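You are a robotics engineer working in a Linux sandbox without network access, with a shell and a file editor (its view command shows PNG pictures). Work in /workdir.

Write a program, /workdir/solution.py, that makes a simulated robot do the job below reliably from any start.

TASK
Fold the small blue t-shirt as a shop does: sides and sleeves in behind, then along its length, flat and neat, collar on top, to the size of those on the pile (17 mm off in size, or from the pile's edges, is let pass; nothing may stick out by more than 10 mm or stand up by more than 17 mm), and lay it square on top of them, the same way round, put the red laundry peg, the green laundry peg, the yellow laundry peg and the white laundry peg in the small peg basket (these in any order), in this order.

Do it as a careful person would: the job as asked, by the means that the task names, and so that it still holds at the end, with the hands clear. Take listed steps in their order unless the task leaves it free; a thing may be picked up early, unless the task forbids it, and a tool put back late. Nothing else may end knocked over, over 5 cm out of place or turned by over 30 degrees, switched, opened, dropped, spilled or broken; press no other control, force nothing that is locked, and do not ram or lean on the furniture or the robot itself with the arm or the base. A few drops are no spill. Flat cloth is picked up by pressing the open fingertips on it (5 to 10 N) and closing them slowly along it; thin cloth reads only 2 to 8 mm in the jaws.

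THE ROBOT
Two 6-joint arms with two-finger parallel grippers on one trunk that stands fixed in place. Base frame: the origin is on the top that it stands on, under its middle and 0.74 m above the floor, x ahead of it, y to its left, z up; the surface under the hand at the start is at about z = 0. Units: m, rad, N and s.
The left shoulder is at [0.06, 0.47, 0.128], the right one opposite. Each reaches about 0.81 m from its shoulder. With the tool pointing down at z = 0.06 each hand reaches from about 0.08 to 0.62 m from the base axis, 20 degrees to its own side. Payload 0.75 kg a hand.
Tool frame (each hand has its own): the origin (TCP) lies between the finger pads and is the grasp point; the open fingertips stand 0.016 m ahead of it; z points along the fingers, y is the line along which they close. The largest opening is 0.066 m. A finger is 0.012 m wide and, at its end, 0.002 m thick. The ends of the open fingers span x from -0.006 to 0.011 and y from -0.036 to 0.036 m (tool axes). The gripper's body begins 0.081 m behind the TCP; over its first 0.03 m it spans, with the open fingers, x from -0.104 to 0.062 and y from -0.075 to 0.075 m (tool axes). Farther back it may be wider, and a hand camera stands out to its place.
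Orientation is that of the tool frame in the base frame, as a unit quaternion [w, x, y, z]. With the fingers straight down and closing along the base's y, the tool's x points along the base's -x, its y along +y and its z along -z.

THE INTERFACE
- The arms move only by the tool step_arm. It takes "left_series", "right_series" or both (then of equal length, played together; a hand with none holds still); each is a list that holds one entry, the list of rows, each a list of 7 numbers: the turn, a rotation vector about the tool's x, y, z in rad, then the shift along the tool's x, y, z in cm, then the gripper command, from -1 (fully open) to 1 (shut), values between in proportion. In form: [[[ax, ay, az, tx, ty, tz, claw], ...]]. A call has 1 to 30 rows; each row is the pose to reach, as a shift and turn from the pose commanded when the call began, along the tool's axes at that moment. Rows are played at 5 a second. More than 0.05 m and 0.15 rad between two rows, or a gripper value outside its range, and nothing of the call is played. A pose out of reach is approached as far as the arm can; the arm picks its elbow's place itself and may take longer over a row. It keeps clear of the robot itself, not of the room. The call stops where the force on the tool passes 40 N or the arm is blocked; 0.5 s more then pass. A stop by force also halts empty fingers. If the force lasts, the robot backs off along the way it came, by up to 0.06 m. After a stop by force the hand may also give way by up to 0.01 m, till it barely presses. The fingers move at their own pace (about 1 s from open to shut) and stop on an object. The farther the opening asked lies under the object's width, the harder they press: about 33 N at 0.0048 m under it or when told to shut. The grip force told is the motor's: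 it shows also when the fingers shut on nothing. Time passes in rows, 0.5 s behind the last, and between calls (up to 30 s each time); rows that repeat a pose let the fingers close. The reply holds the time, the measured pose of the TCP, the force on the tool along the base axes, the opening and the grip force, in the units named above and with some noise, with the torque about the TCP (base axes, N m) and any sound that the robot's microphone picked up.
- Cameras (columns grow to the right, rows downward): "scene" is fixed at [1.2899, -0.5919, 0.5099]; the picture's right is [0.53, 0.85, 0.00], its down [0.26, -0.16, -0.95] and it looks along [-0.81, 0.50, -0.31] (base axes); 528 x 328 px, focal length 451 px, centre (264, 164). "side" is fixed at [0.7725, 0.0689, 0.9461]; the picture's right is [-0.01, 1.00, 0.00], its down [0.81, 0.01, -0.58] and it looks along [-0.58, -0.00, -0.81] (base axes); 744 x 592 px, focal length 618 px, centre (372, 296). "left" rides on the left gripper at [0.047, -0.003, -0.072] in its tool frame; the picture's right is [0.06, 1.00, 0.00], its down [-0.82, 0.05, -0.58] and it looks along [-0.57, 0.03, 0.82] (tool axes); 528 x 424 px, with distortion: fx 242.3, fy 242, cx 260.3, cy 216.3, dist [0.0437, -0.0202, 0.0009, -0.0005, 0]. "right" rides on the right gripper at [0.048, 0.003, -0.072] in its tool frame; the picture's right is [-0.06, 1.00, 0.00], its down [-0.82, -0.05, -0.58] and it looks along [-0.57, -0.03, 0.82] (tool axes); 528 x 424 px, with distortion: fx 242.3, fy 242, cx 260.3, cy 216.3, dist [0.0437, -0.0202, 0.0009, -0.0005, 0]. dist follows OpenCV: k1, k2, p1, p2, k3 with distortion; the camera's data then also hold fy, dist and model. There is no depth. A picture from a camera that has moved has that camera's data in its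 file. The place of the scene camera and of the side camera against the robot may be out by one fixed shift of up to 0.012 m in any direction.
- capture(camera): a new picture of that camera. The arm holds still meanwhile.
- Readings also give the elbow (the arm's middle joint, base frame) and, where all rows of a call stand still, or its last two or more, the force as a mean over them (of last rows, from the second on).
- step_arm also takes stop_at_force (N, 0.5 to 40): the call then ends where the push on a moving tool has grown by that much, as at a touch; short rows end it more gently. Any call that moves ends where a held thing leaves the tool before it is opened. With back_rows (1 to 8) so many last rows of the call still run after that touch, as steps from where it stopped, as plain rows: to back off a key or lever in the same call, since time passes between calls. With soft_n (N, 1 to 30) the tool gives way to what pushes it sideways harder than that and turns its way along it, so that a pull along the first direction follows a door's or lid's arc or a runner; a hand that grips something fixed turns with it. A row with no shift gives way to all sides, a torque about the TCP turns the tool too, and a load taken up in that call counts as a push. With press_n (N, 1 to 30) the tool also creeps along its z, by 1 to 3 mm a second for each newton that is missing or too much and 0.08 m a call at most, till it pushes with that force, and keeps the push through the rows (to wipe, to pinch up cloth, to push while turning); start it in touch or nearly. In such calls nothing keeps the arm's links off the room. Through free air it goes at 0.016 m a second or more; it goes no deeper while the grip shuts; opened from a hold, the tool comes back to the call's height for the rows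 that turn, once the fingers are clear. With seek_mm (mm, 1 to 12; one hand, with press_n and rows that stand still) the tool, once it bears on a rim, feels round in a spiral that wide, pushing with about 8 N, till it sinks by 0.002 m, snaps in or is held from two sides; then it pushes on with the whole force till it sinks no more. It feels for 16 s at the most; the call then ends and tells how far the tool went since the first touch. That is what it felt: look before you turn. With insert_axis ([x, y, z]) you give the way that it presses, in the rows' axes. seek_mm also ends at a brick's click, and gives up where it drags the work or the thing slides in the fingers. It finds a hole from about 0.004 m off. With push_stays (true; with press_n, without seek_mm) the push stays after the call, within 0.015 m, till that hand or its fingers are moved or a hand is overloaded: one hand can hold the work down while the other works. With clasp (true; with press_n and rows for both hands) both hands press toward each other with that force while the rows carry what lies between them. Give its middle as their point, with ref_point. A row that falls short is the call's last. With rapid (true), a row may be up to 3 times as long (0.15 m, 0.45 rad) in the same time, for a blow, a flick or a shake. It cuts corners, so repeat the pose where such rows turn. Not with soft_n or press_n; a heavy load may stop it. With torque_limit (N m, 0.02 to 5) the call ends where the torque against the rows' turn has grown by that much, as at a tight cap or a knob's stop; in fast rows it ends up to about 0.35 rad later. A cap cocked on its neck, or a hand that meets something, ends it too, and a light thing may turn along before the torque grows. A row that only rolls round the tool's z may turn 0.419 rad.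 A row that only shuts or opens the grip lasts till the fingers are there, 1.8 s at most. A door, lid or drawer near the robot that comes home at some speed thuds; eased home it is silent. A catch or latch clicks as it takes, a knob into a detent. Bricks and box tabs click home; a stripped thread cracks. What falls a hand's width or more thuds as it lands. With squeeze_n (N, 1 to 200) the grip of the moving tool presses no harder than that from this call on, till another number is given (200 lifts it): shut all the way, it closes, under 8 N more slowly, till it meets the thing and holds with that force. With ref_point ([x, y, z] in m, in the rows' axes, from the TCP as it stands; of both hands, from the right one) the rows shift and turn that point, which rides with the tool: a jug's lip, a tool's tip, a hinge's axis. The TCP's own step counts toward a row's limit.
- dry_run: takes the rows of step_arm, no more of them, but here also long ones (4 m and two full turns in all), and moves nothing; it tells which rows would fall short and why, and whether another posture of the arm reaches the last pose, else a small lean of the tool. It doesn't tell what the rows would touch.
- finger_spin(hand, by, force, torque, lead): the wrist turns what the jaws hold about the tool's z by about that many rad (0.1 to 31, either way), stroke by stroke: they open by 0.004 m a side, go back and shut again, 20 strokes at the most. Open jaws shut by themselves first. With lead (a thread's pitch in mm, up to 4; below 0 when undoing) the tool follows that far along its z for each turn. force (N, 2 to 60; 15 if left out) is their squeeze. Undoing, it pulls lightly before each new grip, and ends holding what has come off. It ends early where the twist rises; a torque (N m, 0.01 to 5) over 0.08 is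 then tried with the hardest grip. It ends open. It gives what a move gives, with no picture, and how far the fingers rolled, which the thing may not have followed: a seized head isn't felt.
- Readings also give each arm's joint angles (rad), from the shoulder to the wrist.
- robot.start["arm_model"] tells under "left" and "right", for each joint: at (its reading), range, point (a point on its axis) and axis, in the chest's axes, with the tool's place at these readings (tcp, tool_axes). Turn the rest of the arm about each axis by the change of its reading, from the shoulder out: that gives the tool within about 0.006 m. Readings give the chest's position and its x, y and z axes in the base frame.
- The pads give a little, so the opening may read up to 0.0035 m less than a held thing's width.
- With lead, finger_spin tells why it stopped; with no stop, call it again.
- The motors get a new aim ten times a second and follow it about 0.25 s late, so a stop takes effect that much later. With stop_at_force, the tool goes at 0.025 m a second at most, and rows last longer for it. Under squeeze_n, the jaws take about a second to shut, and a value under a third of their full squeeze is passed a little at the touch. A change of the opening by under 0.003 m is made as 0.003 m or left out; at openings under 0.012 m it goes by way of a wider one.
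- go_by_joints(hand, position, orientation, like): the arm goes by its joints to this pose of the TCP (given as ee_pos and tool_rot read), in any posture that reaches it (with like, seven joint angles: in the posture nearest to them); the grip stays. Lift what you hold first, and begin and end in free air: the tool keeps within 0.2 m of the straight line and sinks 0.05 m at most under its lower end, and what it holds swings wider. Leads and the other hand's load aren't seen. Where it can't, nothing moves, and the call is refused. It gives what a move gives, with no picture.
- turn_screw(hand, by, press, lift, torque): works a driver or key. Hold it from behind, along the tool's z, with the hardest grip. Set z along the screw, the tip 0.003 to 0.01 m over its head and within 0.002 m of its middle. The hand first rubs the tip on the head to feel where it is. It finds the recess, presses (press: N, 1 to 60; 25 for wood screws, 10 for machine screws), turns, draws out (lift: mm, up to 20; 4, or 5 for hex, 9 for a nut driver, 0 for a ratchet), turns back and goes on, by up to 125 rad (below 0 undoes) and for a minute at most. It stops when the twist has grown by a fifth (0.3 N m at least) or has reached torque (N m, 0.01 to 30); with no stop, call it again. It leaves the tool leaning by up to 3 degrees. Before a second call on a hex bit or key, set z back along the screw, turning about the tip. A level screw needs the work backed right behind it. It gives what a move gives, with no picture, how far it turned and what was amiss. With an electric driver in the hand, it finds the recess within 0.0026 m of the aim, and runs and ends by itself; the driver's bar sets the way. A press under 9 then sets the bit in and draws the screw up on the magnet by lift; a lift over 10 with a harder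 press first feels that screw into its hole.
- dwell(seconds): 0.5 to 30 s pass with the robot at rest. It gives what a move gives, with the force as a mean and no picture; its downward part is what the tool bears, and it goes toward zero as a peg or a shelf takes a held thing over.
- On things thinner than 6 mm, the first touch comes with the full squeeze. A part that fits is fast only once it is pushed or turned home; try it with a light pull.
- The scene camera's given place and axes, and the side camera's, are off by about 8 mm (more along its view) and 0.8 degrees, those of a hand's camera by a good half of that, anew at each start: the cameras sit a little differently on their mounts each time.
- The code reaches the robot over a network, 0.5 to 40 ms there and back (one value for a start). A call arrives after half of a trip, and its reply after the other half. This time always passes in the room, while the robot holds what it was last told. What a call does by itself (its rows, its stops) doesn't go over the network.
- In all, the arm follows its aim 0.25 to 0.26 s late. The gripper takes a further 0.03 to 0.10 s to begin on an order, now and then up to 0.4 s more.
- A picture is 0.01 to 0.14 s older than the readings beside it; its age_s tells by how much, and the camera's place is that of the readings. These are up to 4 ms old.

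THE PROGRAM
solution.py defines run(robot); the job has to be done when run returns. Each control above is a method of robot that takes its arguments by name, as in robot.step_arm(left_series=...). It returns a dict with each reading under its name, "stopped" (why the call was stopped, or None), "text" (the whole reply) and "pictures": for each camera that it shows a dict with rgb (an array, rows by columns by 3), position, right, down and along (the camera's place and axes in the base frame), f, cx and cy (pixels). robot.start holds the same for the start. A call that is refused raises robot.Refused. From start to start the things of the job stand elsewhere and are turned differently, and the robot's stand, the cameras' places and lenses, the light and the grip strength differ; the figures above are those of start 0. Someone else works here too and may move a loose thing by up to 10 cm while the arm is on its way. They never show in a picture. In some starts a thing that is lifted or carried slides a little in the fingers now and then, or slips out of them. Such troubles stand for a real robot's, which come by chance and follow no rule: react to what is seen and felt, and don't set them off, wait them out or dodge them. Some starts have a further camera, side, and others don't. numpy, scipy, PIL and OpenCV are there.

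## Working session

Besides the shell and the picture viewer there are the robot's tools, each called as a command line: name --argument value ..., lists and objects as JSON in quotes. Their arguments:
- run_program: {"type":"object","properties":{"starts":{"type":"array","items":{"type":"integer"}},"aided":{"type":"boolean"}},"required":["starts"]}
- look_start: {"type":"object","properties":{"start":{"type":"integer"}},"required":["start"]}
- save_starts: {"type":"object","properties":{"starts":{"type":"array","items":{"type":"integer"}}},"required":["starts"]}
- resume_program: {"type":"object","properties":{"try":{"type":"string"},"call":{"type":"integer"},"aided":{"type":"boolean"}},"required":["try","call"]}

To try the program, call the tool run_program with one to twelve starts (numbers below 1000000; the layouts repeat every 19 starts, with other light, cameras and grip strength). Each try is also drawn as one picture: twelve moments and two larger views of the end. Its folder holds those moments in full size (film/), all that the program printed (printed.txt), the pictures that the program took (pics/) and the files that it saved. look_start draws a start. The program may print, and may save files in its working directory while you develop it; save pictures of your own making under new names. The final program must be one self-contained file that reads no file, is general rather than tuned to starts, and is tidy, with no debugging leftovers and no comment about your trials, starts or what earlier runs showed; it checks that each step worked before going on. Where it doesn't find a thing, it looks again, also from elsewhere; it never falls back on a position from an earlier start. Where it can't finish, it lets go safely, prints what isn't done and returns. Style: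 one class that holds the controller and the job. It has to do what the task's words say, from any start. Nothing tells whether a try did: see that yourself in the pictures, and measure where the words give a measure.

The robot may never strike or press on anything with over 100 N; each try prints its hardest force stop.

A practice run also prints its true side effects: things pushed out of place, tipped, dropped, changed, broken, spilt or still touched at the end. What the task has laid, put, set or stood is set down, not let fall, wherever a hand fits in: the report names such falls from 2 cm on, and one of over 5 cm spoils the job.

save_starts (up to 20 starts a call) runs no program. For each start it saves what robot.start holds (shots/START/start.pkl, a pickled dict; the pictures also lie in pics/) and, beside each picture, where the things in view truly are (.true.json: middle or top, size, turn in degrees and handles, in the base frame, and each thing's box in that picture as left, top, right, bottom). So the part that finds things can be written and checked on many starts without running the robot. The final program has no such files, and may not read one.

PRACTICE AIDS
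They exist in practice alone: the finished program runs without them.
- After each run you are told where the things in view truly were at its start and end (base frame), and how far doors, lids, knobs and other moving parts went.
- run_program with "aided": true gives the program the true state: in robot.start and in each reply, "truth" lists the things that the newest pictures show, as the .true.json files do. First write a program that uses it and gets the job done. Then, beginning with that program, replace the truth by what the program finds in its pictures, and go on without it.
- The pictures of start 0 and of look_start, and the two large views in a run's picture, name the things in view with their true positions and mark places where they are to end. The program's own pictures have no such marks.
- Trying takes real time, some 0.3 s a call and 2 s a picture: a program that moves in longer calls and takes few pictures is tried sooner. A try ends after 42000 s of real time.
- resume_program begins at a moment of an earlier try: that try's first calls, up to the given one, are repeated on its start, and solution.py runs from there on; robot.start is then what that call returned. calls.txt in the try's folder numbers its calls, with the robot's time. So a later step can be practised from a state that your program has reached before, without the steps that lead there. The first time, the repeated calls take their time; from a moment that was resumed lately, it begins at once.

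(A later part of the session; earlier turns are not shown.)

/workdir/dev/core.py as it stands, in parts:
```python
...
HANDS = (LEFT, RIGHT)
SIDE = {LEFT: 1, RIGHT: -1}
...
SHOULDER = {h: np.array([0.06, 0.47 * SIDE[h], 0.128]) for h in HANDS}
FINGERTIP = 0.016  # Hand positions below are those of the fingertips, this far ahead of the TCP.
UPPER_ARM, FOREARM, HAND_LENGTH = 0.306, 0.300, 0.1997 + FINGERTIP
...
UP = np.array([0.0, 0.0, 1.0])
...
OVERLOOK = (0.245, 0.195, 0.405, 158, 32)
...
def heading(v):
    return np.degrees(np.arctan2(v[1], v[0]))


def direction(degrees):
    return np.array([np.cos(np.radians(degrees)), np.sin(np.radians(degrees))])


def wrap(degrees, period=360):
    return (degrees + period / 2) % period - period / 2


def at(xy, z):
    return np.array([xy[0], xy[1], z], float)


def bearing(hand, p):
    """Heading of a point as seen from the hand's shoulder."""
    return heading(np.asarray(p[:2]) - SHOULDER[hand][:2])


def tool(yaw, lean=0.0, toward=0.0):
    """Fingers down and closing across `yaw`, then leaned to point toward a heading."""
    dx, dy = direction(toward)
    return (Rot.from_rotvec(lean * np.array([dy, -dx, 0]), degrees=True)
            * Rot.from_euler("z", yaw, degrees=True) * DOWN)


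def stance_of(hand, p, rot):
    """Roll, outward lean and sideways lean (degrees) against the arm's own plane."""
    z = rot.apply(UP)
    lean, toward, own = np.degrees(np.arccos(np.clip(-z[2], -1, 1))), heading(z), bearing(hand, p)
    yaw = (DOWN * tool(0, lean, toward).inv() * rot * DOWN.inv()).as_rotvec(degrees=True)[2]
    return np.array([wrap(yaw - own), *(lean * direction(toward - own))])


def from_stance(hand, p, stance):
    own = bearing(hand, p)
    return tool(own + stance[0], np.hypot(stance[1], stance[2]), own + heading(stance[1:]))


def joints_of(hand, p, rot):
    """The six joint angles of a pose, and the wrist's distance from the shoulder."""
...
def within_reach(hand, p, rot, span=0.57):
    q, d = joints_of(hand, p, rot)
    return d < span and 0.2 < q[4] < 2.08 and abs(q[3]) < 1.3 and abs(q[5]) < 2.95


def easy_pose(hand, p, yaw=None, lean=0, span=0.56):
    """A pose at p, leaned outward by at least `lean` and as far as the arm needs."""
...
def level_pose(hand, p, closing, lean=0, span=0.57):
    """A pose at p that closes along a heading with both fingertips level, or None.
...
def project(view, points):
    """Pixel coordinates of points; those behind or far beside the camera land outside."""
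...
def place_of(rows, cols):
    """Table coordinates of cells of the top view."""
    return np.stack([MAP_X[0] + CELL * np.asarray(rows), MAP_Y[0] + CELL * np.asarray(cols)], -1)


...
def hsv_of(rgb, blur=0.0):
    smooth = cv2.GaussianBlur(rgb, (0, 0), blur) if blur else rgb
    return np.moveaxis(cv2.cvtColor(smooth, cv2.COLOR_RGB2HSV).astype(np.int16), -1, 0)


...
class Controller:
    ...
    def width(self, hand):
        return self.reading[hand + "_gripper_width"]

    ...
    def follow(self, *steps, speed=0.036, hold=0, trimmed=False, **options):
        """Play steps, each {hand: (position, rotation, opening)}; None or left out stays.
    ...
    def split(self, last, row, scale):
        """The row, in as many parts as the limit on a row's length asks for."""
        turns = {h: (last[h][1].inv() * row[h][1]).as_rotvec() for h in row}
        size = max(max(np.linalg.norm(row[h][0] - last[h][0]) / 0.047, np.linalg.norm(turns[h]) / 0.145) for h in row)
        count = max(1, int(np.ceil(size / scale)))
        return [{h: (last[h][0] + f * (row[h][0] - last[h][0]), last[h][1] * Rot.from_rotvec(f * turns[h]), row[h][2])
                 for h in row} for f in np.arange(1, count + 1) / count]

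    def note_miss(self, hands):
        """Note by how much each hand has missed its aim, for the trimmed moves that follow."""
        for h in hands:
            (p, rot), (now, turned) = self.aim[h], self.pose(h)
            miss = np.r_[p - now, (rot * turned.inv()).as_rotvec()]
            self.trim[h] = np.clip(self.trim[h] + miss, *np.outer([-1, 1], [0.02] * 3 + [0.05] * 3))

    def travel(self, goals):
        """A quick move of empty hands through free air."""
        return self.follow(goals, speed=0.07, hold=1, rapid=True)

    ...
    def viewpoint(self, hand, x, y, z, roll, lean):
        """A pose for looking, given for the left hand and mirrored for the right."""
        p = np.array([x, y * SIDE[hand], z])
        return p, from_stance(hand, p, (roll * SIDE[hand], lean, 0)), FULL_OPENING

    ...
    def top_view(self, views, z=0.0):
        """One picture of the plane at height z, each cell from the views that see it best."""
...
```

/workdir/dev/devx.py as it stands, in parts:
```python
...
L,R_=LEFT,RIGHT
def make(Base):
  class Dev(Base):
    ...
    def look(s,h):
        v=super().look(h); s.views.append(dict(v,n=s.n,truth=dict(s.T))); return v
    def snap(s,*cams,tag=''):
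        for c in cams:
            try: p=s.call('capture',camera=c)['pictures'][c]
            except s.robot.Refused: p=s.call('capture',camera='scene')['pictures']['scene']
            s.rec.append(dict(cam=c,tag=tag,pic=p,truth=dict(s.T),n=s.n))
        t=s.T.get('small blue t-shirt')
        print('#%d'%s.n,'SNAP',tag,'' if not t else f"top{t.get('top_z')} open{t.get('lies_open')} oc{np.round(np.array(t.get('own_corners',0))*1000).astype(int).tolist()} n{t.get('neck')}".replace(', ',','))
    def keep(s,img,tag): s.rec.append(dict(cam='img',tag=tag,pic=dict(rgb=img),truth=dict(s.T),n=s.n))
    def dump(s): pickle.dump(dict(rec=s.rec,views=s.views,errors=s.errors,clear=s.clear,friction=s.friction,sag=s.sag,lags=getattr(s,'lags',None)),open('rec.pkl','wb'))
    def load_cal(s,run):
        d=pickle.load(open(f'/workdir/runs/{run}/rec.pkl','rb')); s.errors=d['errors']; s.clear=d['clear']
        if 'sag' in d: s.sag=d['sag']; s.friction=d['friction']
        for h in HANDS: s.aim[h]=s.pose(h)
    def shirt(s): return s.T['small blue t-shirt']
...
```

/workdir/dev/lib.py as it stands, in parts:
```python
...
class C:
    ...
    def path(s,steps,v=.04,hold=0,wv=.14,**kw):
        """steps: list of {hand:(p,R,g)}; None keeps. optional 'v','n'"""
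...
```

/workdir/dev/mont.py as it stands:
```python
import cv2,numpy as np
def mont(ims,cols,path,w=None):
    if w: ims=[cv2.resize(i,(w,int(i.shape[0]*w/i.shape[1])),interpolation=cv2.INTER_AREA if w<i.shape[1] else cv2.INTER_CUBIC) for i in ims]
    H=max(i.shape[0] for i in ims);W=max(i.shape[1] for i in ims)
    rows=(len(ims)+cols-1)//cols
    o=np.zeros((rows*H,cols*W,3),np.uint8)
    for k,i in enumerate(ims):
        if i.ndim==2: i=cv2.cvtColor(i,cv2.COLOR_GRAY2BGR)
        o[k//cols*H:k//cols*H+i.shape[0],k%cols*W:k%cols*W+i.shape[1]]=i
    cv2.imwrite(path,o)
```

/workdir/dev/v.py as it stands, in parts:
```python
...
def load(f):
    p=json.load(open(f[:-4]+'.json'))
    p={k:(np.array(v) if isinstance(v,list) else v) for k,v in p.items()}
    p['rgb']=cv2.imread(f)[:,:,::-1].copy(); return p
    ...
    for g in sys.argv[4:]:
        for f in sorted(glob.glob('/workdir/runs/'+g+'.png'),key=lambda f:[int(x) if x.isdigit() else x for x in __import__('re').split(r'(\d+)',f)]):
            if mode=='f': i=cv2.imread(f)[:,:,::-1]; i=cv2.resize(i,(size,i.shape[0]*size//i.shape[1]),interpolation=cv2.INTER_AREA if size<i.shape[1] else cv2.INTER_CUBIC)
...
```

resume_program --try "runs/009_start30" --call 66 --aided true

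```text
start 30: the program ran to its end; ended at 185 s after 52 calls; force stops 0; side effects: none; picture: runs/012_start30/film.png
truly, at the start (base frame, m): small blue t-shirt middle [0.278, 0.207, 0.033], its own corners (two of the hem, then the upper outer ends) [[0.253, 0.145, 0.002], [0.279, 0.166, 0.001], [0.284, 0.281, 0.001], [0.278, 0.123, 0.001]], the middle of its top edge [0.231, 0.176, 0.03], 21% lying open; red laundry peg middle [0.431, -0.376, 0.008], turned -166.0 degrees; small peg basket top [0.16, -0.257, 0.006], turned -103.0 degrees; green laundry peg middle [0.375, -0.272, 0.008], turned -67.0 degrees; yellow laundry peg middle [0.439, -0.156, 0.008], turned -151.0 degrees; white laundry peg middle [0.319, -0.145, 0.008], turned -82.0 degrees; small peg basket middle [0.16, -0.257, 0.027], turned 77.0 degrees
truly, at the end (base frame, m): small blue t-shirt middle [0.281, -0.037, 0.008], its own corners (two of the hem, then the upper outer ends) [[0.103, 0.154, 0.002], [0.079, -0.052, 0.021], [0.405, -0.191, 0.001], [0.315, -0.086, 0.024]], the middle of its top edge [0.469, -0.055, 0.002], 60% lying open; red laundry peg middle [0.431, -0.376, 0.008], turned -166.0 degrees; small peg basket top [0.161, -0.273, 0.006], turned -98.0 degrees; green laundry peg middle [0.239, -0.456, 0.008], turned 178.0 degrees; yellow laundry peg middle [0.341, -0.458, 0.008], turned 179.0 degrees; white laundry peg middle [0.432, -0.457, 0.008], turned 180.0 degrees; small peg basket middle [0.161, -0.273, 0.027], turned 82.0 degrees
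```

```bash
cd /workdir; grep -v rapid runs/012*/log.txt | grep -v "SNAP .[ph]" | cut -c1-160; python dev/w.py 330 '012_*' ah:side,a:side,bh:side,b:side,ch:side,c:side,dh:side,d:side 4
```

```text
#1 go_by_joints real 1 t 118.6   
#2 go_by_joints real 1 t 119.4   
#6 step_arm real 5 t 126.9    | l [382,202,16] e[-3,2,-9] r[1.0,1.1,0.1] F[1.2,-0.1,4.6] w30.0 g0.1
#7 step_arm real 9 t 127.9    | l [385,199,2] e[0,-1,5] r[-0.3,-0.3,0.0] F[2.2,-1.1,17.5] w30.4 g1.4
#8 step_arm real 34 t 130.7    | l [385,200,7] e[0,0,-3] r[0.0,0.2,-0.1] F[0.5,-0.5,-7.4] w2.4 g32.6
#10 step_arm real 25 t 133.7    | l [385,-4,12] e[0,1,-4] r[0.6,-0.1,-0.2] F[0.9,-1.5,4.4] w2.4 g32.9
#12 step_arm real 16 t 135.5    | l [387,-28,106] e[2,-3,-2] r[-0.3,-0.2,0.2] F[-12.0,18.7,-4.5] w25.2 g0.1
#14 SNAP a top0.03 open0.75 oc[[109,151,2],[76,-156,2],[433,-190,3],[380,-9,10]] n[0.5,0.001,0.002]
#16 step_arm real 1 t 140.6    | l [91,149,17] e[-4,4,-8] r[1.1,0.4,0.3] F[-0.4,-1.2,5.6] w30.4 g0.0
#17 step_arm real 5 t 141.5    | l [99,144,1] e[4,-1,4] r[-0.4,-0.4,-0.5] F[-0.9,-0.6,16.8] w30.0 g0.1
#18 step_arm real 36 t 144.6 stopped in row 7 (left hand): the held thing left the tool; the commanded pose is now the measured one   | l [100,144,10] e[5,-1,0]
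#19 go_by_joints real 1 t 145.3   
#21 step_arm real 8 t 147.1    | l [94,52,8] e[-1,2,-8] r[1.1,0.2,-0.1] F[-0.2,10.0,2.8] w0.0 g22.6
#23 step_arm real 11 t 148.7    | l [93,30,101] e[-2,0,-7] r[0.4,-0.2,0.2] F[0.0,-1.5,-6.0] w24.8 g0.1
#25 SNAP b top0.03 open0.75 oc[[109,158,7],[72,-151,2],[433,-190,3],[379,-9,10]] n[0.5,0.001,0.002]
#27 step_arm real 1 t 153.8    | r [96,-145,18] e[1,-2,-7] r[-1.1,0.0,-0.7] F[0.9,1.7,5.8] w29.6 g0.1
#28 step_arm real 7 t 154.7    | r [96,-142,2] e[1,1,5] r[0.6,0.1,1.0] F[-1.1,3.3,20.2] w28.8 g0.0
#29 step_arm real 95 t 161.6    | r [95,-142,11] e[0,1,1] r[0.4,-0.2,0.7] F[1.2,-0.7,-7.8] w2.4 g33.4
#31 step_arm real 29 t 163.4    | r [95,-52,15] e[0,0,-1] r[-0.2,-0.2,0.5] F[0.4,-9.7,1.0] w2.4 g32.3
#33 step_arm real 24 t 165.0    | r [95,-31,105] e[0,1,-3] r[-0.1,0.0,-0.3] F[0.2,-0.4,-5.8] w25.2 g0.1
#35 SNAP c top0.028 open0.65 oc[[105,151,3],[79,-51,21],[411,-183,2],[377,-10,10]] n[0.498,-0.001,0.002]
#37 step_arm real 15 t 169.8    | r [409,-188,15] e[-1,-3,-10] r[-0.8,0.8,-0.4] F[2.6,1.2,4.4] w29.6 g0.0
#38 step_arm real 17 t 170.8    | r [411,-183,4] e[1,2,7] r[0.7,-0.5,0.3] F[5.1,2.7,17.0] w29.2 g0.0
#39 step_arm real 50 t 173.5    | r [407,-181,10] e[-3,4,0] r[0.2,0.5,0.6] F[-2.1,-0.6,-6.4] w0.0 g25.4
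#41 step_arm real 8 t 175.2 stopped in row 3 (right hand): the held thing left the tool; the commanded pose is now the measured one   | r [410,-154,48] e[0,-144
#42 go_by_joints real 1 t 175.9   
#44 step_arm real 10 t 178.0  ['right hand out of reach, approached as far as the arm can row 7 (row 7: the arm is stretched; short by 0.011 m and 0.0 rad)']  |
#45 go_by_joints real 7 t 178.8   
#47 SNAP d top0.035 open0.6 oc[[103,154,2],[79,-52,21],[405,-191,1],[315,-86,24]] n[0.469,-0.055,0.002]
#52 SNAP e top0.035 open0.6 oc[[103,154,2],[79,-52,21],[405,-191,1],[315,-86,24]] n[0.469,-0.055,0.002]
```

View /workdir/dev/a.png

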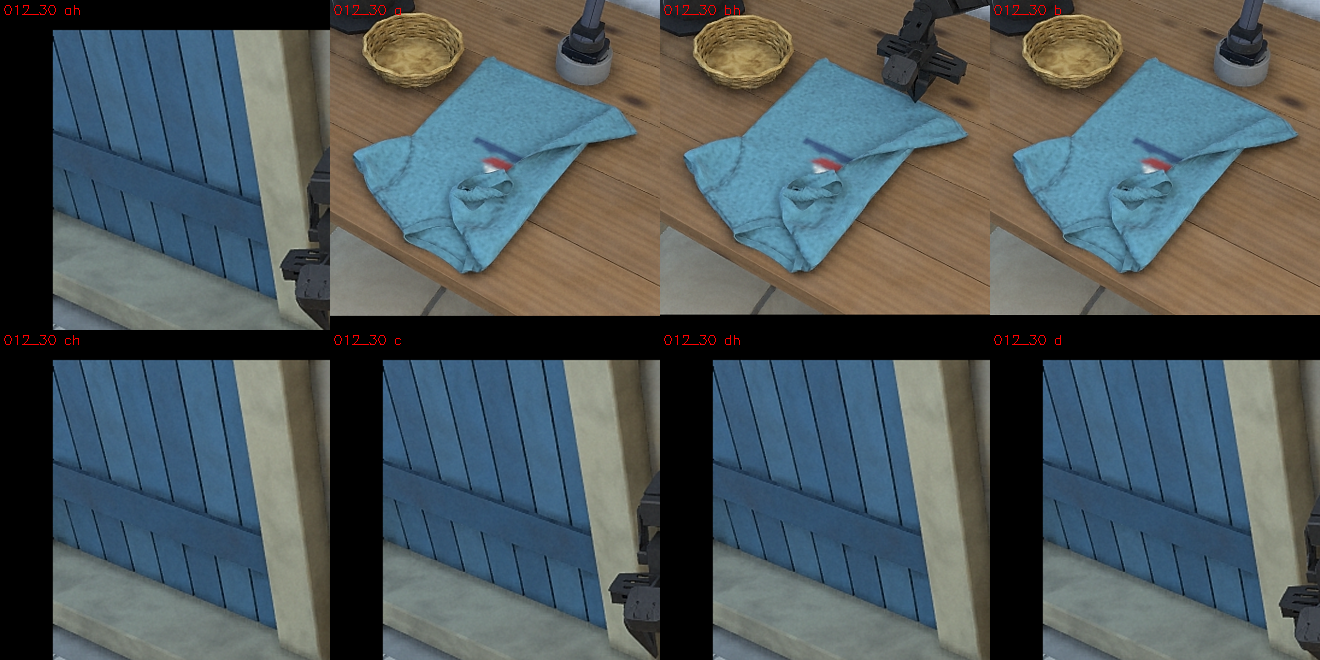

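```bash
cd /workdir; cat > dev/w.py <<'E'
# w.py size run-glob tag:cam[:f|z<radius>],.. [cols] : crops of recorded pictures around the shirt
import sys;sys.path.insert(0,'/workdir/dev')
from v import *
import pickle,re
size=int(sys.argv[1]); tags=sys.argv[3].split(','); ims=[]
runs=sorted([f for g in sys.argv[2].split(',') for f in glob.glob('/workdir/runs/'+g+'/rec.pkl')],key=lambda f:[int(x) for x in re.findall(r'\d+',f)])
for f in runs:
    rec=pickle.load(open(f,'rb'))['rec']
    for t in tags:
        tag,cam,*m=t.split(':'); r=[r for r in rec if r['tag']==tag and r['cam']==cam]
        if not r: ims.append(np.zeros((size,size,3),np.uint8)); continue
        p=r[-1]['pic']; T=r[-1]['truth'].get('small blue t-shirt'); c=np.array(T['centre'] if T else [.29,0,0.])
        rad=float(m[0][1:]) if m and m[0][0]=='z' else .27
        if m and m[0]=='p': c=np.array((r[-1]['truth'].get('folded yellow t-shirt') or {'centre':[.3,.42,.04]})['centre']); rad=.18
        if m and m[0]=='f': i=cv2.resize(p['rgb'],(size,size*p['rgb'].shape[0]//p['rgb'].shape[1]),interpolation=cv2.INTER_AREA)
        else:
            if cam=='img':
                if not m: c=np.array([.29,0]); rad=.3
                u=np.array([(c[1]+.66)/.0015,(c[0]+.2)/.0015]); rr=rad/.0015
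            else: u=project(p,c); rr=rad*p['f']/np.linalg.norm(c-p['position'])
            k=size/(2*rr); src=cv2.GaussianBlur(p['rgb'],(0,0),.35/k) if k<.8 else p['rgb']
            i=cv2.warpAffine(src,np.array([[k,0,size/2-k*u[0]],[0,k,size/2-k*u[1]]]),(size,size),flags=cv2.INTER_CUBIC)
        i=i[:,:,::-1].copy(); cv2.putText(i,f[14:-8].replace('start','')+' '+tag,(3,14),0,.45,(0,0,255),1); ims.append(i)
mont(ims,int(sys.argv[4]) if len(sys.argv)>4 else len(tags),'/workdir/dev/a.png')
E
python dev/w.py 400 '012_*' ah:side,ch:side,c:side,ap:left:f,bp:left:f,cp:right:f 3
```

```text
(no output)
```

View /workdir/dev/a.png

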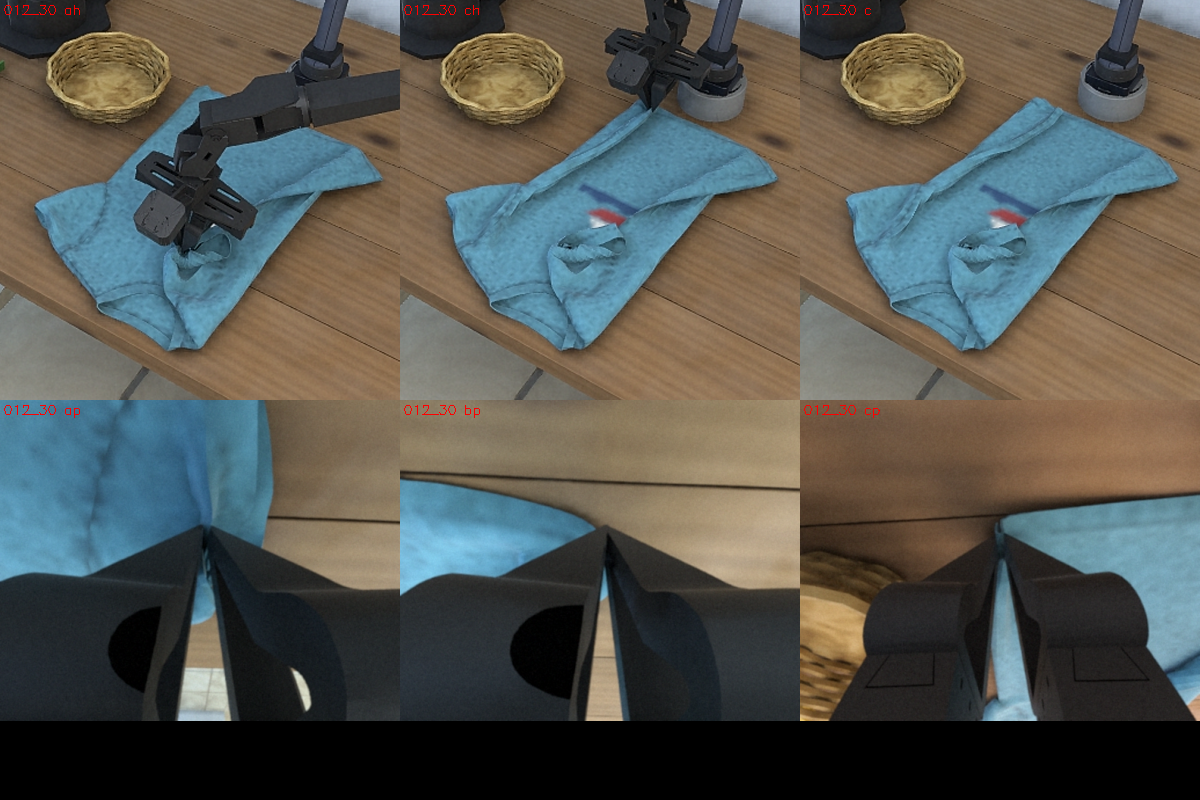

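```bash
cd /workdir
cat > dev/ex.py <<'E'
from devx import *
SAG=np.array([0,.008,.004,0,.008,0])
def over(c,tag):
    c.travel({h:(c.aim[h][0]+[0,0,max(0,.12-c.aim[h][0][2])],) for h in HANDS})
    c.travel({h:c.viewpoint(h,*OVERLOOK) for h in HANDS})
    V=[c.look(h) for h in HANDS]; c.keep(c.top_view(V,.003)[0],tag); c.snap('side',tag=tag); c.dump()
def pinch(c,P,w=.03,force=8,tag=None):
    c.travel({h:(p+.09*UP,r,w) for h,(p,r) in P.items()})
    c.follow({**{h:(p+.03*UP,) for h,(p,r) in P.items()},'speed':.025},hold=1)
    c.note_miss(P); free={h:c.reading[h+'_ft_force'][2] for h in P}
    c.follow({**{h:(p,) for h,(p,r) in P.items()},'speed':.015},trimmed=True)
    Q={h:p-UP*np.clip((force-(c.reading[h+'_ft_force'][2]-free[h]))/2500,0,.004) for h,(p,r) in P.items()}
    c.follow({h:(Q[h]-.0005*UP,) for h in P},{**{h:(Q[h],None,0.) for h in P},'rows':2,'ramp':True},{h:(Q[h]+.001*UP,) for h in P},{**{h:(P[h][0]+.012*UP,) for h in P},'rows':2},trimmed=True)
    if tag: c.snap(*P,tag=tag)
    return all(c.width(h)>.001 for h in P)
def fit(h,p,closing,lean=0,toward=0):
    """pose closing along a heading, leaned toward a heading, plus outward as needed"""
    p=np.array(p,float); own=bearing(h,p); yaw=own+wrap(closing+90-own,180)
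    for t in range(0,90,3):
        v=lean*direction(toward)+t*direction(own); r=tool(yaw,np.linalg.norm(v),heading(v))
        if within_reach(h,p,r,.565): return p,r
    print('NOFIT',h,p); return easy_pose(h,p,yaw)
def release(c,hands,away,tag=None):
    c.follow({h:(c.aim[h][0]+.004*UP,None,.018) for h in hands},{**{h:(c.aim[h][0]+at(.025*direction(away),.022),) for h in hands},'rows':2},{h:(c.aim[h][0]+at(.04*direction(away),.09),) for h in hands},trimmed=True)
E
cat > solution.py <<'E'
import sys; sys.path.insert(0,'/workdir/dev')
from ex import *
def run(robot):
    c=make(Controller)(robot); c.load_cal('008_start30'); c.sag={h:SAG for h in HANDS}
    c.travel({h:c.viewpoint(h,.3,.3,.25,0,0) for h in HANDS})
    a,b=np.array([.092,-.0945]),np.array([.465,-.0945])
    if not pinch(c,{L:(at(a,0),tool(0,15,180)),R_:level_pose(R_,at(b,0),90)},tag='p1'): return c.dump()
    half=np.linalg.norm(a-b)/2
    def line(x,y,z,ang,lean=0,toward=0):
        return {h:fit(h,at([x,y]+SIDE[h]*half*direction(ang),z),ang+90,lean,toward) for h in HANDS}
    def pair(x,y,z,ang):
        return {h:easy_pose(h,at([x,y]+SIDE[h]*half*direction(ang),z),ang-180 if h==L else ang-180+180*(ang<170)*1) for h in HANDS}
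    # turn from left-near/right-far to left/right
    st=[]
    for x,y,z,ang in[(.29,-.07,.12,178),(.31,-.02,.28,150),(.36,.03,.36,120),(.42,.05,.36,90),(.57,.05,.33,90),(.59,.05,.10,90)]:
        st.append({h:easy_pose(h,at([x,y]+SIDE[h]*half*direction(ang),z),ang-180 if h==L else ang-180) for h in HANDS})
    # right hand: keeps turning the same way as the line
    c.follow(*st); c.snap('side',tag='h1')
    def ln(x,z,lean=0,toward=0):
        out={}
        for h in HANDS:
            p=np.array([x,.05+SIDE[h]*half,z]); out[h]=(p,tool(-90,lean,toward)) if within_reach(h,p,tool(-90,lean,toward)) else easy_pose(h,p,-90,lean)
        return out
    c.follow(ln(.5,.04,20),ln(.2,.025,30),ln(.16,.006,40)); c.snap('side',tag='l1')
    release(c,HANDS,180); over(c,'f1')
    x1=.16-.010; x2=x1+.189
    P={h:level_pose(h,np.array([x2,.05+SIDE[h]*half,0]),0) for h in HANDS}
    if not pinch(c,P,tag='p2'): return c.dump()
    def l2(x,z,lean=0): return {h:fit(h,[x,.05+SIDE[h]*half,z],0,lean,180) for h in HANDS}
    c.follow(l2(x2-.03,.08),l2(x2-.09,.15),l2(x2-.15,.16),trimmed=True); c.snap('side',tag='h2')
    c.follow(l2(x2-.15,.135,5),l2(x2-.06,.045,25),l2(x2-.02,.015,35),l2(x2,.006,40),speed=.025,trimmed=True); c.snap('side',tag='l2')
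    release(c,HANDS,0); over(c,'f2')
E
python - <<'E'
import sys; sys.path.insert(0,'/workdir/dev')
from ex import *
half=.187
for x,y,z,ang in[(.29,-.07,.12,178),(.31,-.02,.28,150),(.36,.03,.36,120),(.42,.05,.36,90),(.57,.05,.33,90),(.59,.05,.10,90),(.16,.05,.0,90)]:
    for h in HANDS:
        p,r=easy_pose(h,at([x,y]+SIDE[h]*half*direction(ang),z),ang-180); print(h,p,stance_of(h,p,r),joints_of(h,p,r))
print(joints_of(L,at([.092,-.0945],0),tool(0,15,180)),joints_of(R_,*level_pose(R_,at([.465,-.0945],0),90)))
E
```

```text
left [ 0.103 -0.063  0.12 ] [83.38  6.    0.  ] (array([-1.49 ,  0.801, -0.845, -0.   ,  1.422, -1.455]), np.float64(0.5526993929579824))
right [ 0.477 -0.077  0.12 ] [-45.345  15.      0.   ] (array([ 0.757,  0.779, -0.828,  0.   ,  1.26 ,  0.791]), np.float64(0.5548572350083071))
left [0.148 0.073 0.28 ] [47.479  0.     0.   ] (array([-1.352,  1.173, -0.883, -0.   ,  1.86 , -0.829]), np.float64(0.547876733167375))
right [ 0.472 -0.113  0.28 ] [-70.873  30.      0.   ] (array([ 0.713,  1.077, -0.844,  0.   ,  1.281,  1.237]), np.float64(0.5529015454469262))
left [0.267 0.192 0.36 ] [-6.6  3.   0. ] (array([-0.932,  1.32 , -0.793,  0.   ,  2.046,  0.115]), np.float64(0.5589582003847905))
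right [ 0.453 -0.132  0.36 ] [-100.666   39.      -0.   ] (array([ 0.71 ,  1.221, -0.838,  0.   ,  1.273,  1.757]), np.float64(0.5535458434206513))
left [0.42  0.237 0.36 ] [-57.088  21.      0.   ] (array([-0.574,  1.286, -0.801,  0.   ,  1.689,  0.996]), np.float64(0.5580149844021458))
right [ 0.42  -0.137  0.36 ] [-132.769   33.       0.   ] (array([ 0.746,  1.239, -0.815,  0.   ,  1.419,  2.317]), np.float64(0.5563770062583593))
left [0.57  0.237 0.33 ] [-65.446  42.      0.   ] (array([-0.429,  1.137, -0.851,  0.   ,  1.124,  1.142]), np.float64(0.5519281995894182))
right [ 0.57  -0.137  0.33 ] [-123.142   51.       0.   ] (array([ 0.578,  1.059, -0.82 ,  0.   ,  0.92 ,  2.149]), np.float64(0.555838733813846))
left [0.59  0.237 0.1  ] [-66.269  15.      0.   ] (array([-0.414,  0.748, -0.84 ,  0.   ,  1.217,  1.157]), np.float64(0.5533433982838348))
right [ 0.59  -0.137  0.1  ] [-122.141   27.       0.   ] (array([ 0.561,  0.719, -0.843,  0.   ,  0.975,  2.132]), np.float64(0.5529443138724999))
left [0.16  0.237 0.   ] [-23.228   0.      0.   ] (array([-1.165,  1.425, -2.225,  0.   ,  0.771,  0.405]), np.float64(0.2682914273695677))
right [ 0.16  -0.137  0.   ] [-163.285    0.      -0.   ] (array([ 1.279,  1.171, -1.875,  0.   ,  0.867,  2.85 ]), np.float64(0.35858093925918594))
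(array([-1.416,  0.448, -0.622, -0.261,  1.442, -1.377]), np.float64(0.5769142343250078)) (array([ 0.748,  0.549, -0.791,  0.   ,  1.329,  0.748]), np.float64(0.5592106400990596))
```

```bash
cd /workdir; python - <<'E'
s=open('solution.py').read()
s=s.replace("R_:level_pose(R_,at(b,0),90)}","R_:(at(b,0),tool(180,15,0))}")
s=s.replace("ang-180 if h==L else ang-180) for h in HANDS})","ang-180 if h==L else ang) for h in HANDS})")
s=s.replace("out[h]=(p,tool(-90,lean,toward)) if within_reach(h,p,tool(-90,lean,toward)) else easy_pose(h,p,-90,lean)","out[h]=fit(h,p,0,lean,toward)")
open('solution.py','w').write(s)
import sys; sys.path.insert(0,'/workdir/dev')
from ex import *
print(joints_of(R_,at([.465,-.0945],0),tool(180,15,0)))
for x,z,l,t in[(.5,.04,20,0),(.2,.025,30,0),(.16,.006,40,0),(.19,.16,0,180),(.28,.045,25,180),(.34,.006,40,180)]:
    for h in HANDS:
        p,r=fit(h,[x,.05+SIDE[h]*.187,z],0,l,t); print(h,p,stance_of(h,p,r),joints_of(h,p,r)[0])
E
```

```text
(array([ 0.822,  0.692, -1.085, -0.226,  1.009, -2.215]), np.float64(0.5190163788454094))
left [0.5   0.237 0.04 ] [-62.097  17.675   9.36 ] [-0.567  0.986 -1.473  0.258  0.803  0.85 ]
right [ 0.5   -0.137  0.04 ] [ 52.881  15.948 -12.069] [ 0.738  0.798 -1.153 -0.282  0.972 -0.702]
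left [0.2   0.237 0.025] [-31.     15.451  25.715] [-1.434  1.467 -2.292  0.745  0.819 -0.404]
right [ 0.2   -0.137  0.025] [ 22.803  11.627 -27.655] [ 1.475  1.197 -1.931 -0.684  0.907  0.354]
left [0.16  0.237 0.006] [-23.228  15.776  36.758] [-1.735  1.322 -2.327  0.904  0.939 -0.857]
right [ 0.16  -0.137  0.006] [ 16.715  11.504 -38.31 ] [ 1.686  1.093 -1.958 -0.857  1.006  0.704]
left [0.19  0.237 0.16 ] [-29.159   0.      0.   ] [-1.062  1.661 -1.853  0.     1.379  0.509]
right [ 0.19  -0.137  0.16 ] [21.325  0.    -0.   ] [ 1.199  1.367 -1.541 -0.     1.397 -0.372]
left [0.28  0.237 0.045] [-43.356 -17.163 -18.177] [-0.643  1.11  -1.679 -0.262  1.366  1.029]
right [ 0.28  -0.137  0.045] [ 33.451 -13.781  20.859] [ 0.819  0.919 -1.369  0.317  1.435 -0.845]
left [0.34  0.237 0.006] [-50.235 -30.747 -25.586] [-0.508  0.736 -1.307 -0.318  1.629  1.149]
right [ 0.34  -0.137  0.006] [ 40.058 -25.743  30.616] [ 0.672  0.558 -0.966  0.417  1.73  -0.954]
```

resume_program --try "runs/009_start30" --call 66 --aided true

```text
start 30: the program ran to its end; ended at 167 s after 41 calls; force stops 0; side effects: none; picture: runs/013_start30/film.png
truly, at the start (base frame, m): small blue t-shirt middle [0.278, 0.207, 0.033], its own corners (two of the hem, then the upper outer ends) [[0.253, 0.145, 0.002], [0.279, 0.166, 0.001], [0.284, 0.281, 0.001], [0.278, 0.123, 0.001]], the middle of its top edge [0.231, 0.176, 0.03], 21% lying open; red laundry peg middle [0.431, -0.376, 0.008], turned -166.0 degrees; small peg basket top [0.16, -0.257, 0.006], turned -103.0 degrees; green laundry peg middle [0.375, -0.272, 0.008], turned -67.0 degrees; yellow laundry peg middle [0.439, -0.156, 0.008], turned -151.0 degrees; white laundry peg middle [0.319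, -0.145, 0.008], turned -82.0 degrees; small peg basket middle [0.16, -0.257, 0.027], turned 77.0 degrees
truly, at the end (base frame, m): small blue t-shirt middle [0.247, 0.021, 0.008], its own corners (two of the hem, then the upper outer ends) [[0.285, 0.255, 0.002], [0.219, 0.236, 0.002], [0.28, -0.093, 0.003], [0.214, -0.072, 0.013]], the middle of its top edge [0.259, -0.178, 0.002], 53% lying open; red laundry peg middle [0.431, -0.376, 0.008], turned -166.0 degrees; small peg basket top [0.161, -0.273, 0.006], turned -98.0 degrees; green laundry peg middle [0.239, -0.456, 0.008], turned 178.0 degrees; yellow laundry peg middle [0.341, -0.458, 0.008], turned 179.0 degrees; white laundry peg middle [0.432, -0.457, 0.008], turned 180.0 degrees; small peg basket middle [0.161, -0.273, 0.027], turned 82.0 degrees
```

```bash
cd /workdir; grep -v rapid runs/013*/log.txt | cut -c1-230; python dev/w.py 400 '013_*' h1:side:z.33,l1:side,f1:side,h2:side,f2:side,f2:img 3
```

```text
#1 go_by_joints real 1 t 118.6   
#2 go_by_joints real 1 t 119.4   
#5 step_arm real 4 t 125.5    | l [89,-91,16] e[-3,4,-14] r[2.0,0.3,-0.8] F[1.7,-11.0,3.4] w30.0 g0.0 | r [463,-97,22] e[-2,-2,-8] r[-1.2,0.8,-0.2] F[2.1,2.7,4.3] w29.6 g0.0
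#6 step_arm real 7 t 126.4    | l [94,-93,2] e[2,2,2] r[0.1,0.5,0.5] F[1.9,-12.4,6.7] w30.0 g0.1 | r [467,-95,3] e[2,0,3] r[0.2,0.0,-0.0] F[2.5,4.2,8.3] w29.6 g0.1
#7 step_arm real 22 t 128.6    | l [96,-93,8] e[4,1,-4] r[0.1,0.0,1.2] F[0.4,-6.5,-6.5] w3.2 g10.7 | r [464,-97,8] e[-1,-2,-4] r[-0.1,0.4,0.2] F[1.1,2.5,-5.1] w2.0 g33.3
#9 SNAP p1 top0.028 open0.9 oc[[67,138,2],[78,-136,2],[435,-187,2],[385,207,5]] n[0.497,-0.018,0.002]
#10 step_arm real 57 t 135.3    | l [576,239,256] e[-14,2,156] r[-7.2,-16.3,-0.3] F[-0.6,-0.5,2.2] w3.2 g9.5 | r [575,-135,253] e[-15,1,153] r[8.8,-12.9,0.4] F[1.7,1.5,4.3] w2.0 g33.0
#11 step_arm real 12 t 136.8    | l [587,239,93] e[-3,2,-7] r[0.7,1.0,-0.1] F[-16.2,5.6,-3.1] w2.8 g8.7 | r [586,-139,91] e[-4,-3,-9] r[-0.8,1.2,0.3] F[-15.0,-9.1,-1.6] w2.0 g32.7
#12 SNAP h1 top0.103 open0.13 oc[[596,245,-153],[571,236,46],[536,-103,-38],[582,-72,-230]] n[0.592,-0.182,-0.004]
#13 step_arm real 33 t 140.6    | l [161,239,4] e[1,2,-2] r[0.2,-0.2,0.4] F[1.6,-0.7,5.7] w3.2 g10.0 | r [161,-140,4] e[1,-4,-2] r[-0.7,-0.2,-0.6] F[1.4,1.5,4.7] w2.0 g32.8
#14 SNAP l1 top0.026 open0.77 oc[[399,252,13],[212,238,5],[280,-94,3],[481,-69,3]] n[0.25,-0.177,0.01]
#15 step_arm real 7 t 142.2    | l [121,239,93] e[1,2,-3] r[0.7,-0.3,0.1] F[-0.3,-1.2,-8.0] w18.0 g0.0 | r [121,-140,94] e[1,-3,-2] r[-0.6,-0.2,0.1] F[0.9,0.4,-5.8] w18.0 g0.0
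#21 SNAP f1 top0.023 open0.77 oc[[399,252,13],[214,237,4],[280,-93,3],[482,-69,3]] n[0.251,-0.181,0.002]
#24 step_arm real 1 t 151.8    | l [337,239,26] e[-2,2,-4] r[0.5,1.0,-0.1] F[0.4,-0.4,5.6] w29.6 g0.0 | r [338,-141,25] e[-1,-4,-5] r[-0.9,0.8,0.2] F[1.1,1.8,4.6] w30.0 g0.0
#25 step_arm real 3 t 152.8    | l [338,237,3] e[-1,0,3] r[-0.1,-0.3,0.2] F[0.9,0.1,9.9] w29.6 g0.1 | r [337,-135,2] e[-2,2,2] r[-0.0,-0.1,-0.4] F[1.7,1.3,9.6] w30.0 g0.0
#26 step_arm real 16 t 154.5    | l [338,235,10] e[-1,-2,-2] r[0.6,-0.1,0.3] F[1.0,0.4,-7.7] w3.2 g5.6 | r [336,-134,10] e[-3,2,-2] r[-0.3,0.1,-0.3] F[-0.4,-0.7,-6.9] w3.6 g11.0
#28 SNAP p2 top0.029 open0.73 oc[[385,255,13],[218,236,2],[280,-94,4],[469,-77,3]] n[0.261,-0.18,0.006]
#29 step_arm real 21 t 156.8    | l [189,238,162] e[0,2,2] r[0.2,-0.9,0.4] F[5.7,-10.1,1.1] w3.2 g5.6 | r [192,-134,162] e[3,2,2] r[-0.2,-0.4,-0.2] F[4.3,11.4,1.8] w3.6 g10.8
#30 SNAP h2 top0.173 open0.27 oc[[196,260,113],[218,236,2],[280,-94,5],[201,-68,27]] n[0.149,-0.16,0.107]
#31 step_arm real 25 t 159.4    | l [338,236,7] e[-1,-1,1] r[-0.2,-0.5,0.1] F[-9.6,5.4,1.9] w3.2 g5.4 | r [338,-135,7] e[-1,2,1] r[0.4,-0.3,-0.2] F[-12.5,-9.6,1.5] w3.6 g9.9
#32 SNAP l2 top0.026 open0.53 oc[[286,256,2],[218,236,2],[281,-93,3],[215,-72,13]] n[0.26,-0.177,0.011]
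#33 step_arm real 10 t 161.1    | l [379,235,89] e[0,-2,-7] r[0.3,0.2,0.6] F[1.6,-1.6,-6.4] w18.4 g0.1 | r [379,-136,92] e[0,1,-4] r[-0.2,0.3,-0.2] F[-15.2,-9.6,-2.5] w18.4 g0.1
#35 go_by_joints real 1 t 162.8   
#36 go_by_joints real 1 t 163.5   
#41 SNAP f2 top0.027 open0.53 oc[[285,255,2],[219,236,2],[280,-93,3],[214,-72,13]] n[0.259,-0.178,0.002]
```

View /workdir/dev/a.png

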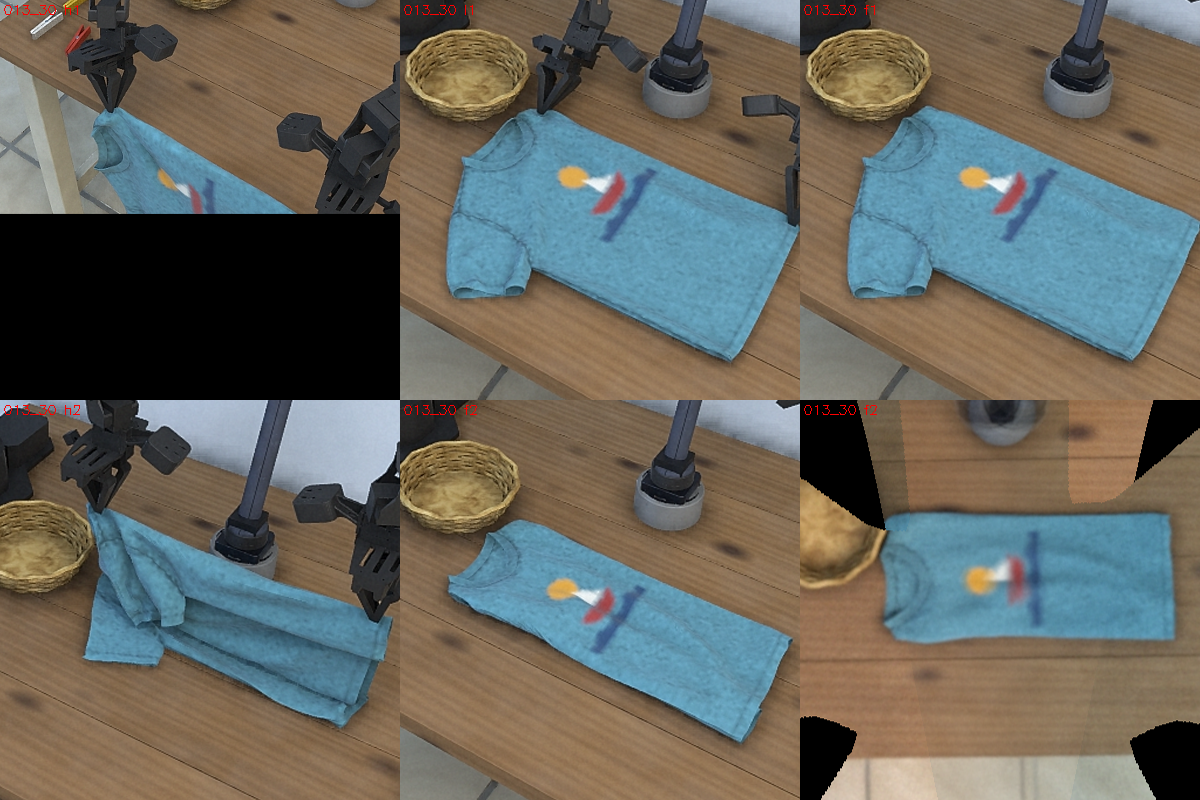

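```bash
cd /workdir
wc -l runs/013*/calls.txt; python - <<'E'
import sys; sys.path.insert(0,'/workdir/dev')
from ex import *
d=pickle.load(open('runs/013_start30/rec.pkl','rb'))
img=[r for r in d['rec'] if r['tag']=='f2' and r['cam']=='img'][0]['pic']['rgb']
h,s,v=hsv_of(img); m=ndimage.binary_fill_holes((h>85)&(h<115)&(s>60)); l,n=ndimage.label(m); m=l==1+np.argmax(np.bincount(l.ravel())[1:])
P=place_of(*np.nonzero(m)); print(P.min(0),P.max(0))
for y in np.arange(-.17,.26,.06): q=P[abs(P[:,1]-y)<.001]; print(round(y,2),q[:,0].min(),q[:,0].max())
print(d['rec'][-1]['truth']['small blue t-shirt'])
T=pickle.load(open('runs/008_start30/rec.pkl','rb'))['rec'][-1]['truth']; print(T['folded yellow t-shirt'],T['folded cream t-shirt'])
E
```

```text
107 runs/013_start30/calls.txt
[ 0.158 -0.177] [0.352 0.261]
-0.17 0.16749999999999998 0.32649999999999996
-0.11 0.15999999999999998 0.35200000000000004
-0.05 0.16149999999999998 0.343
0.01 0.16149999999999998 0.34149999999999997
0.07 0.16299999999999998 0.343
0.13 0.16149999999999998 0.34600000000000003
0.19 0.15999999999999998 0.3475
0.25 0.16299999999999998 0.3475
{'name': 'small blue t-shirt', 'centre': [0.247, 0.021, 0.008], 'corners': [[0.336, -0.165, 0.013], [0.342, 0.251, 0.002], [0.161, 0.249, 0.013], [0.155, -0.16, 0.011]], 'top_z': 0.027, 'own_corners': [[0.285, 0.255, 0.002], [0.219, 0.236, 0.002], [0.28, -0.093, 0.003], [0.214, -0.072, 0.013]], 'lies_open': 0.53, 'neck': [0.259, -0.178, 0.002]}
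{'name': 'folded yellow t-shirt', 'centre': [0.306, 0.459, 0.031], 'size': [0.189, 0.229, 0.021], 'yaw': 108.0, 'tilt': 0, 'foot_top_z': [0.021, 0.042]} {'name': 'folded cream t-shirt', 'centre': [0.297, 0.448, 0.01], 'size': [0.189, 0.229, 0.021], 'yaw': 105.0, 'tilt': 0, 'foot_top_z': [-0.002, 0.022]}
```

```bash
cd /workdir; cat >> dev/ex.py <<'E'
def pose_y(h,p,yaw,lean=(0,0)):
    p=np.array(p,float); own=bearing(h,p)
    for t in range(0,90,3):
        v=np.array(lean,float)+t*direction(own); r=tool(yaw,np.linalg.norm(v),heading(v))
        if within_reach(h,p,r,.572): return p,r
    print('NOFIT',h,p); return easy_pose(h,p,yaw)
def mask_of(c,V,z):
    img=c.top_view(V,z)[0]; h,s,v=hsv_of(img); m=ndimage.binary_fill_holes((h>85)&(h<115)&(s>60)); l,n=ndimage.label(m); m=l==1+np.argmax(np.bincount(l.ravel())[1:])
    return place_of(*np.nonzero(m))
def pileview(c,tag,xy):
    c.travel({L:(c.aim[L][0]+[0,0,max(0,.2-c.aim[L][0][2])],)})
    p=at(xy+[-.04,0],.33); c.travel({L:(p,from_stance(L,p,(158,28,0)),.066)})
    v=c.look(L); c.keep(c.top_view([v],.055)[0],tag); c.keep(v['rgb'],tag+'raw'); c.snap('side','scene',tag=tag); print(c.shirt()); c.dump()
E
cat > solution.py <<'E'
import sys; sys.path.insert(0,'/workdir/dev')
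from ex import *
def run(robot):
    c=make(Controller)(robot); c.load_cal('008_start30'); c.sag={h:SAG for h in HANDS}
    c.travel({L:pose_y(L,[.33,.2,.2],0),R_:pose_y(R_,[.2,-.15,.2],0)})
    yf=.054; half=.078; xm=.253
    def pair(x,y,z,ang,lean=(0,0),sp=(0,28)):
        u=direction(ang)
        return {L:pose_y(L,at([x,y]+half*u,z),ang,np.array(lean)-sp[0]*u),R_:pose_y(R_,at([x,y]-half*u,z),ang,np.array(lean)+sp[1]*u)}
    if not pinch(c,pair(xm,yf,0,0),tag='p3'): return c.dump()
    c.follow(pair(xm+.01,yf,.12,5),pair(.29,.03,.255,40,sp=(10,28)),pair(.39,0,.255,90,sp=(15,25)),trimmed=True); c.snap('side',tag='h3')
    c.follow(pair(.40,0,.225,90,sp=(15,25)),pair(.33,0,.185,90,sp=(15,25)),pair(.22,0,.06,90,(20,0),sp=(5,25)),pair(.16,0,.02,90,(30,0),sp=(0,25)),pair(.14,0,.009,90,(35,0),sp=(0,25)),speed=.03); c.snap('side',tag='l3')
    release(c,HANDS,180); over(c,'f3'); print(c.shirt())
    P=mask_of(c,c.views[-2:],.008); print(P.min(0),P.max(0)); ym=(P[:,1].min()+P[:,1].max())/2; x0=P[abs(P[:,1]-ym)<.02,0].min(); Ln=P[:,0].max()-x0
    c.travel({R_:c.viewpoint(R_,.3,-.35*-1,.25,0,0),L:pose_y(L,[.2,.15,.22],-90)})
    if not pinch(c,{L:pose_y(L,[x0+.014,ym,0],-90)},w=.04,tag='p4'): return c.dump()
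    c.follow({L:pose_y(L,[x0+.04,ym,.08],-90)},{L:pose_y(L,[x0+.14,ym,.21],-90)},{L:pose_y(L,[x0+.17,ym+.03,.29],-90)},trimmed=True); c.snap('side',tag='h4')
    ctr=np.array([.306,.459]); ang=18; u=direction(ang); e=ctr-.1145*u; Lh=.229-.012
    def on(d,h,lean=0): return {L:pose_y(L,at(e+d*u,.042+h),ang+90,-lean*u)}
    c.follow({L:pose_y(L,[.28,.28,.30],10)},on(-.0,Lh+.03),on(-.02,Lh+.0)); c.snap('side','scene',tag='h5')
    c.follow(on(.045,Lh-.035),on(.13,Lh-.12,12),on(Lh-.02,.035,30),on(Lh,.018,38),speed=.025); c.snap('side','scene',L,tag='l4')
    c.note_miss([L]); c.follow(on(Lh,.012,38),trimmed=True)
    release(c,[L],ang); pileview(c,'f4',ctr)
E
```

```text
(no output)
```

resume_program --try "runs/013_start30" --call 107 --aided true

```text
start 30: the program ran to its end; ended at 223 s after 49 calls; force stops 0; side effects: none; picture: runs/014_start30/film.png
truly, at the start (base frame, m): small blue t-shirt middle [0.278, 0.207, 0.033], its own corners (two of the hem, then the upper outer ends) [[0.253, 0.145, 0.002], [0.279, 0.166, 0.001], [0.284, 0.281, 0.001], [0.278, 0.123, 0.001]], the middle of its top edge [0.231, 0.176, 0.03], 21% lying open; red laundry peg middle [0.431, -0.376, 0.008], turned -166.0 degrees; small peg basket top [0.16, -0.257, 0.006], turned -103.0 degrees; green laundry peg middle [0.375, -0.272, 0.008], turned -67.0 degrees; yellow laundry peg middle [0.439, -0.156, 0.008], turned -151.0 degrees; white laundry peg middle [0.319, -0.145, 0.008], turned -82.0 degrees; small peg basket middle [0.16, -0.257, 0.027], turned 77.0 degrees
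truly, at the end (base frame, m): small blue t-shirt middle [0.301, 0.436, 0.058], its own corners (two of the hem, then the upper outer ends) [[0.238, 0.423, 0.044], [0.239, 0.429, 0.061], [0.19, 0.491, 0.053], [0.282, 0.352, 0.036]], the middle of its top edge [0.227, 0.378, 0.05], 28% lying open; red laundry peg middle [0.431, -0.376, 0.008], turned -166.0 degrees; small peg basket top [0.161, -0.273, 0.006], turned -98.0 degrees; green laundry peg middle [0.239, -0.456, 0.008], turned 178.0 degrees; yellow laundry peg middle [0.341, -0.458, 0.008], turned 179.0 degrees; white laundry peg middle [0.432, -0.457, 0.008], turned 180.0 degrees; small peg basket middle [0.161, -0.273, 0.027], turned 82.0 degrees; folded yellow t-shirt middle [0.306, 0.459, 0.031], turned 108.0 degrees; folded cream t-shirt middle [0.297, 0.448, 0.01], turned 105.0 degrees
```

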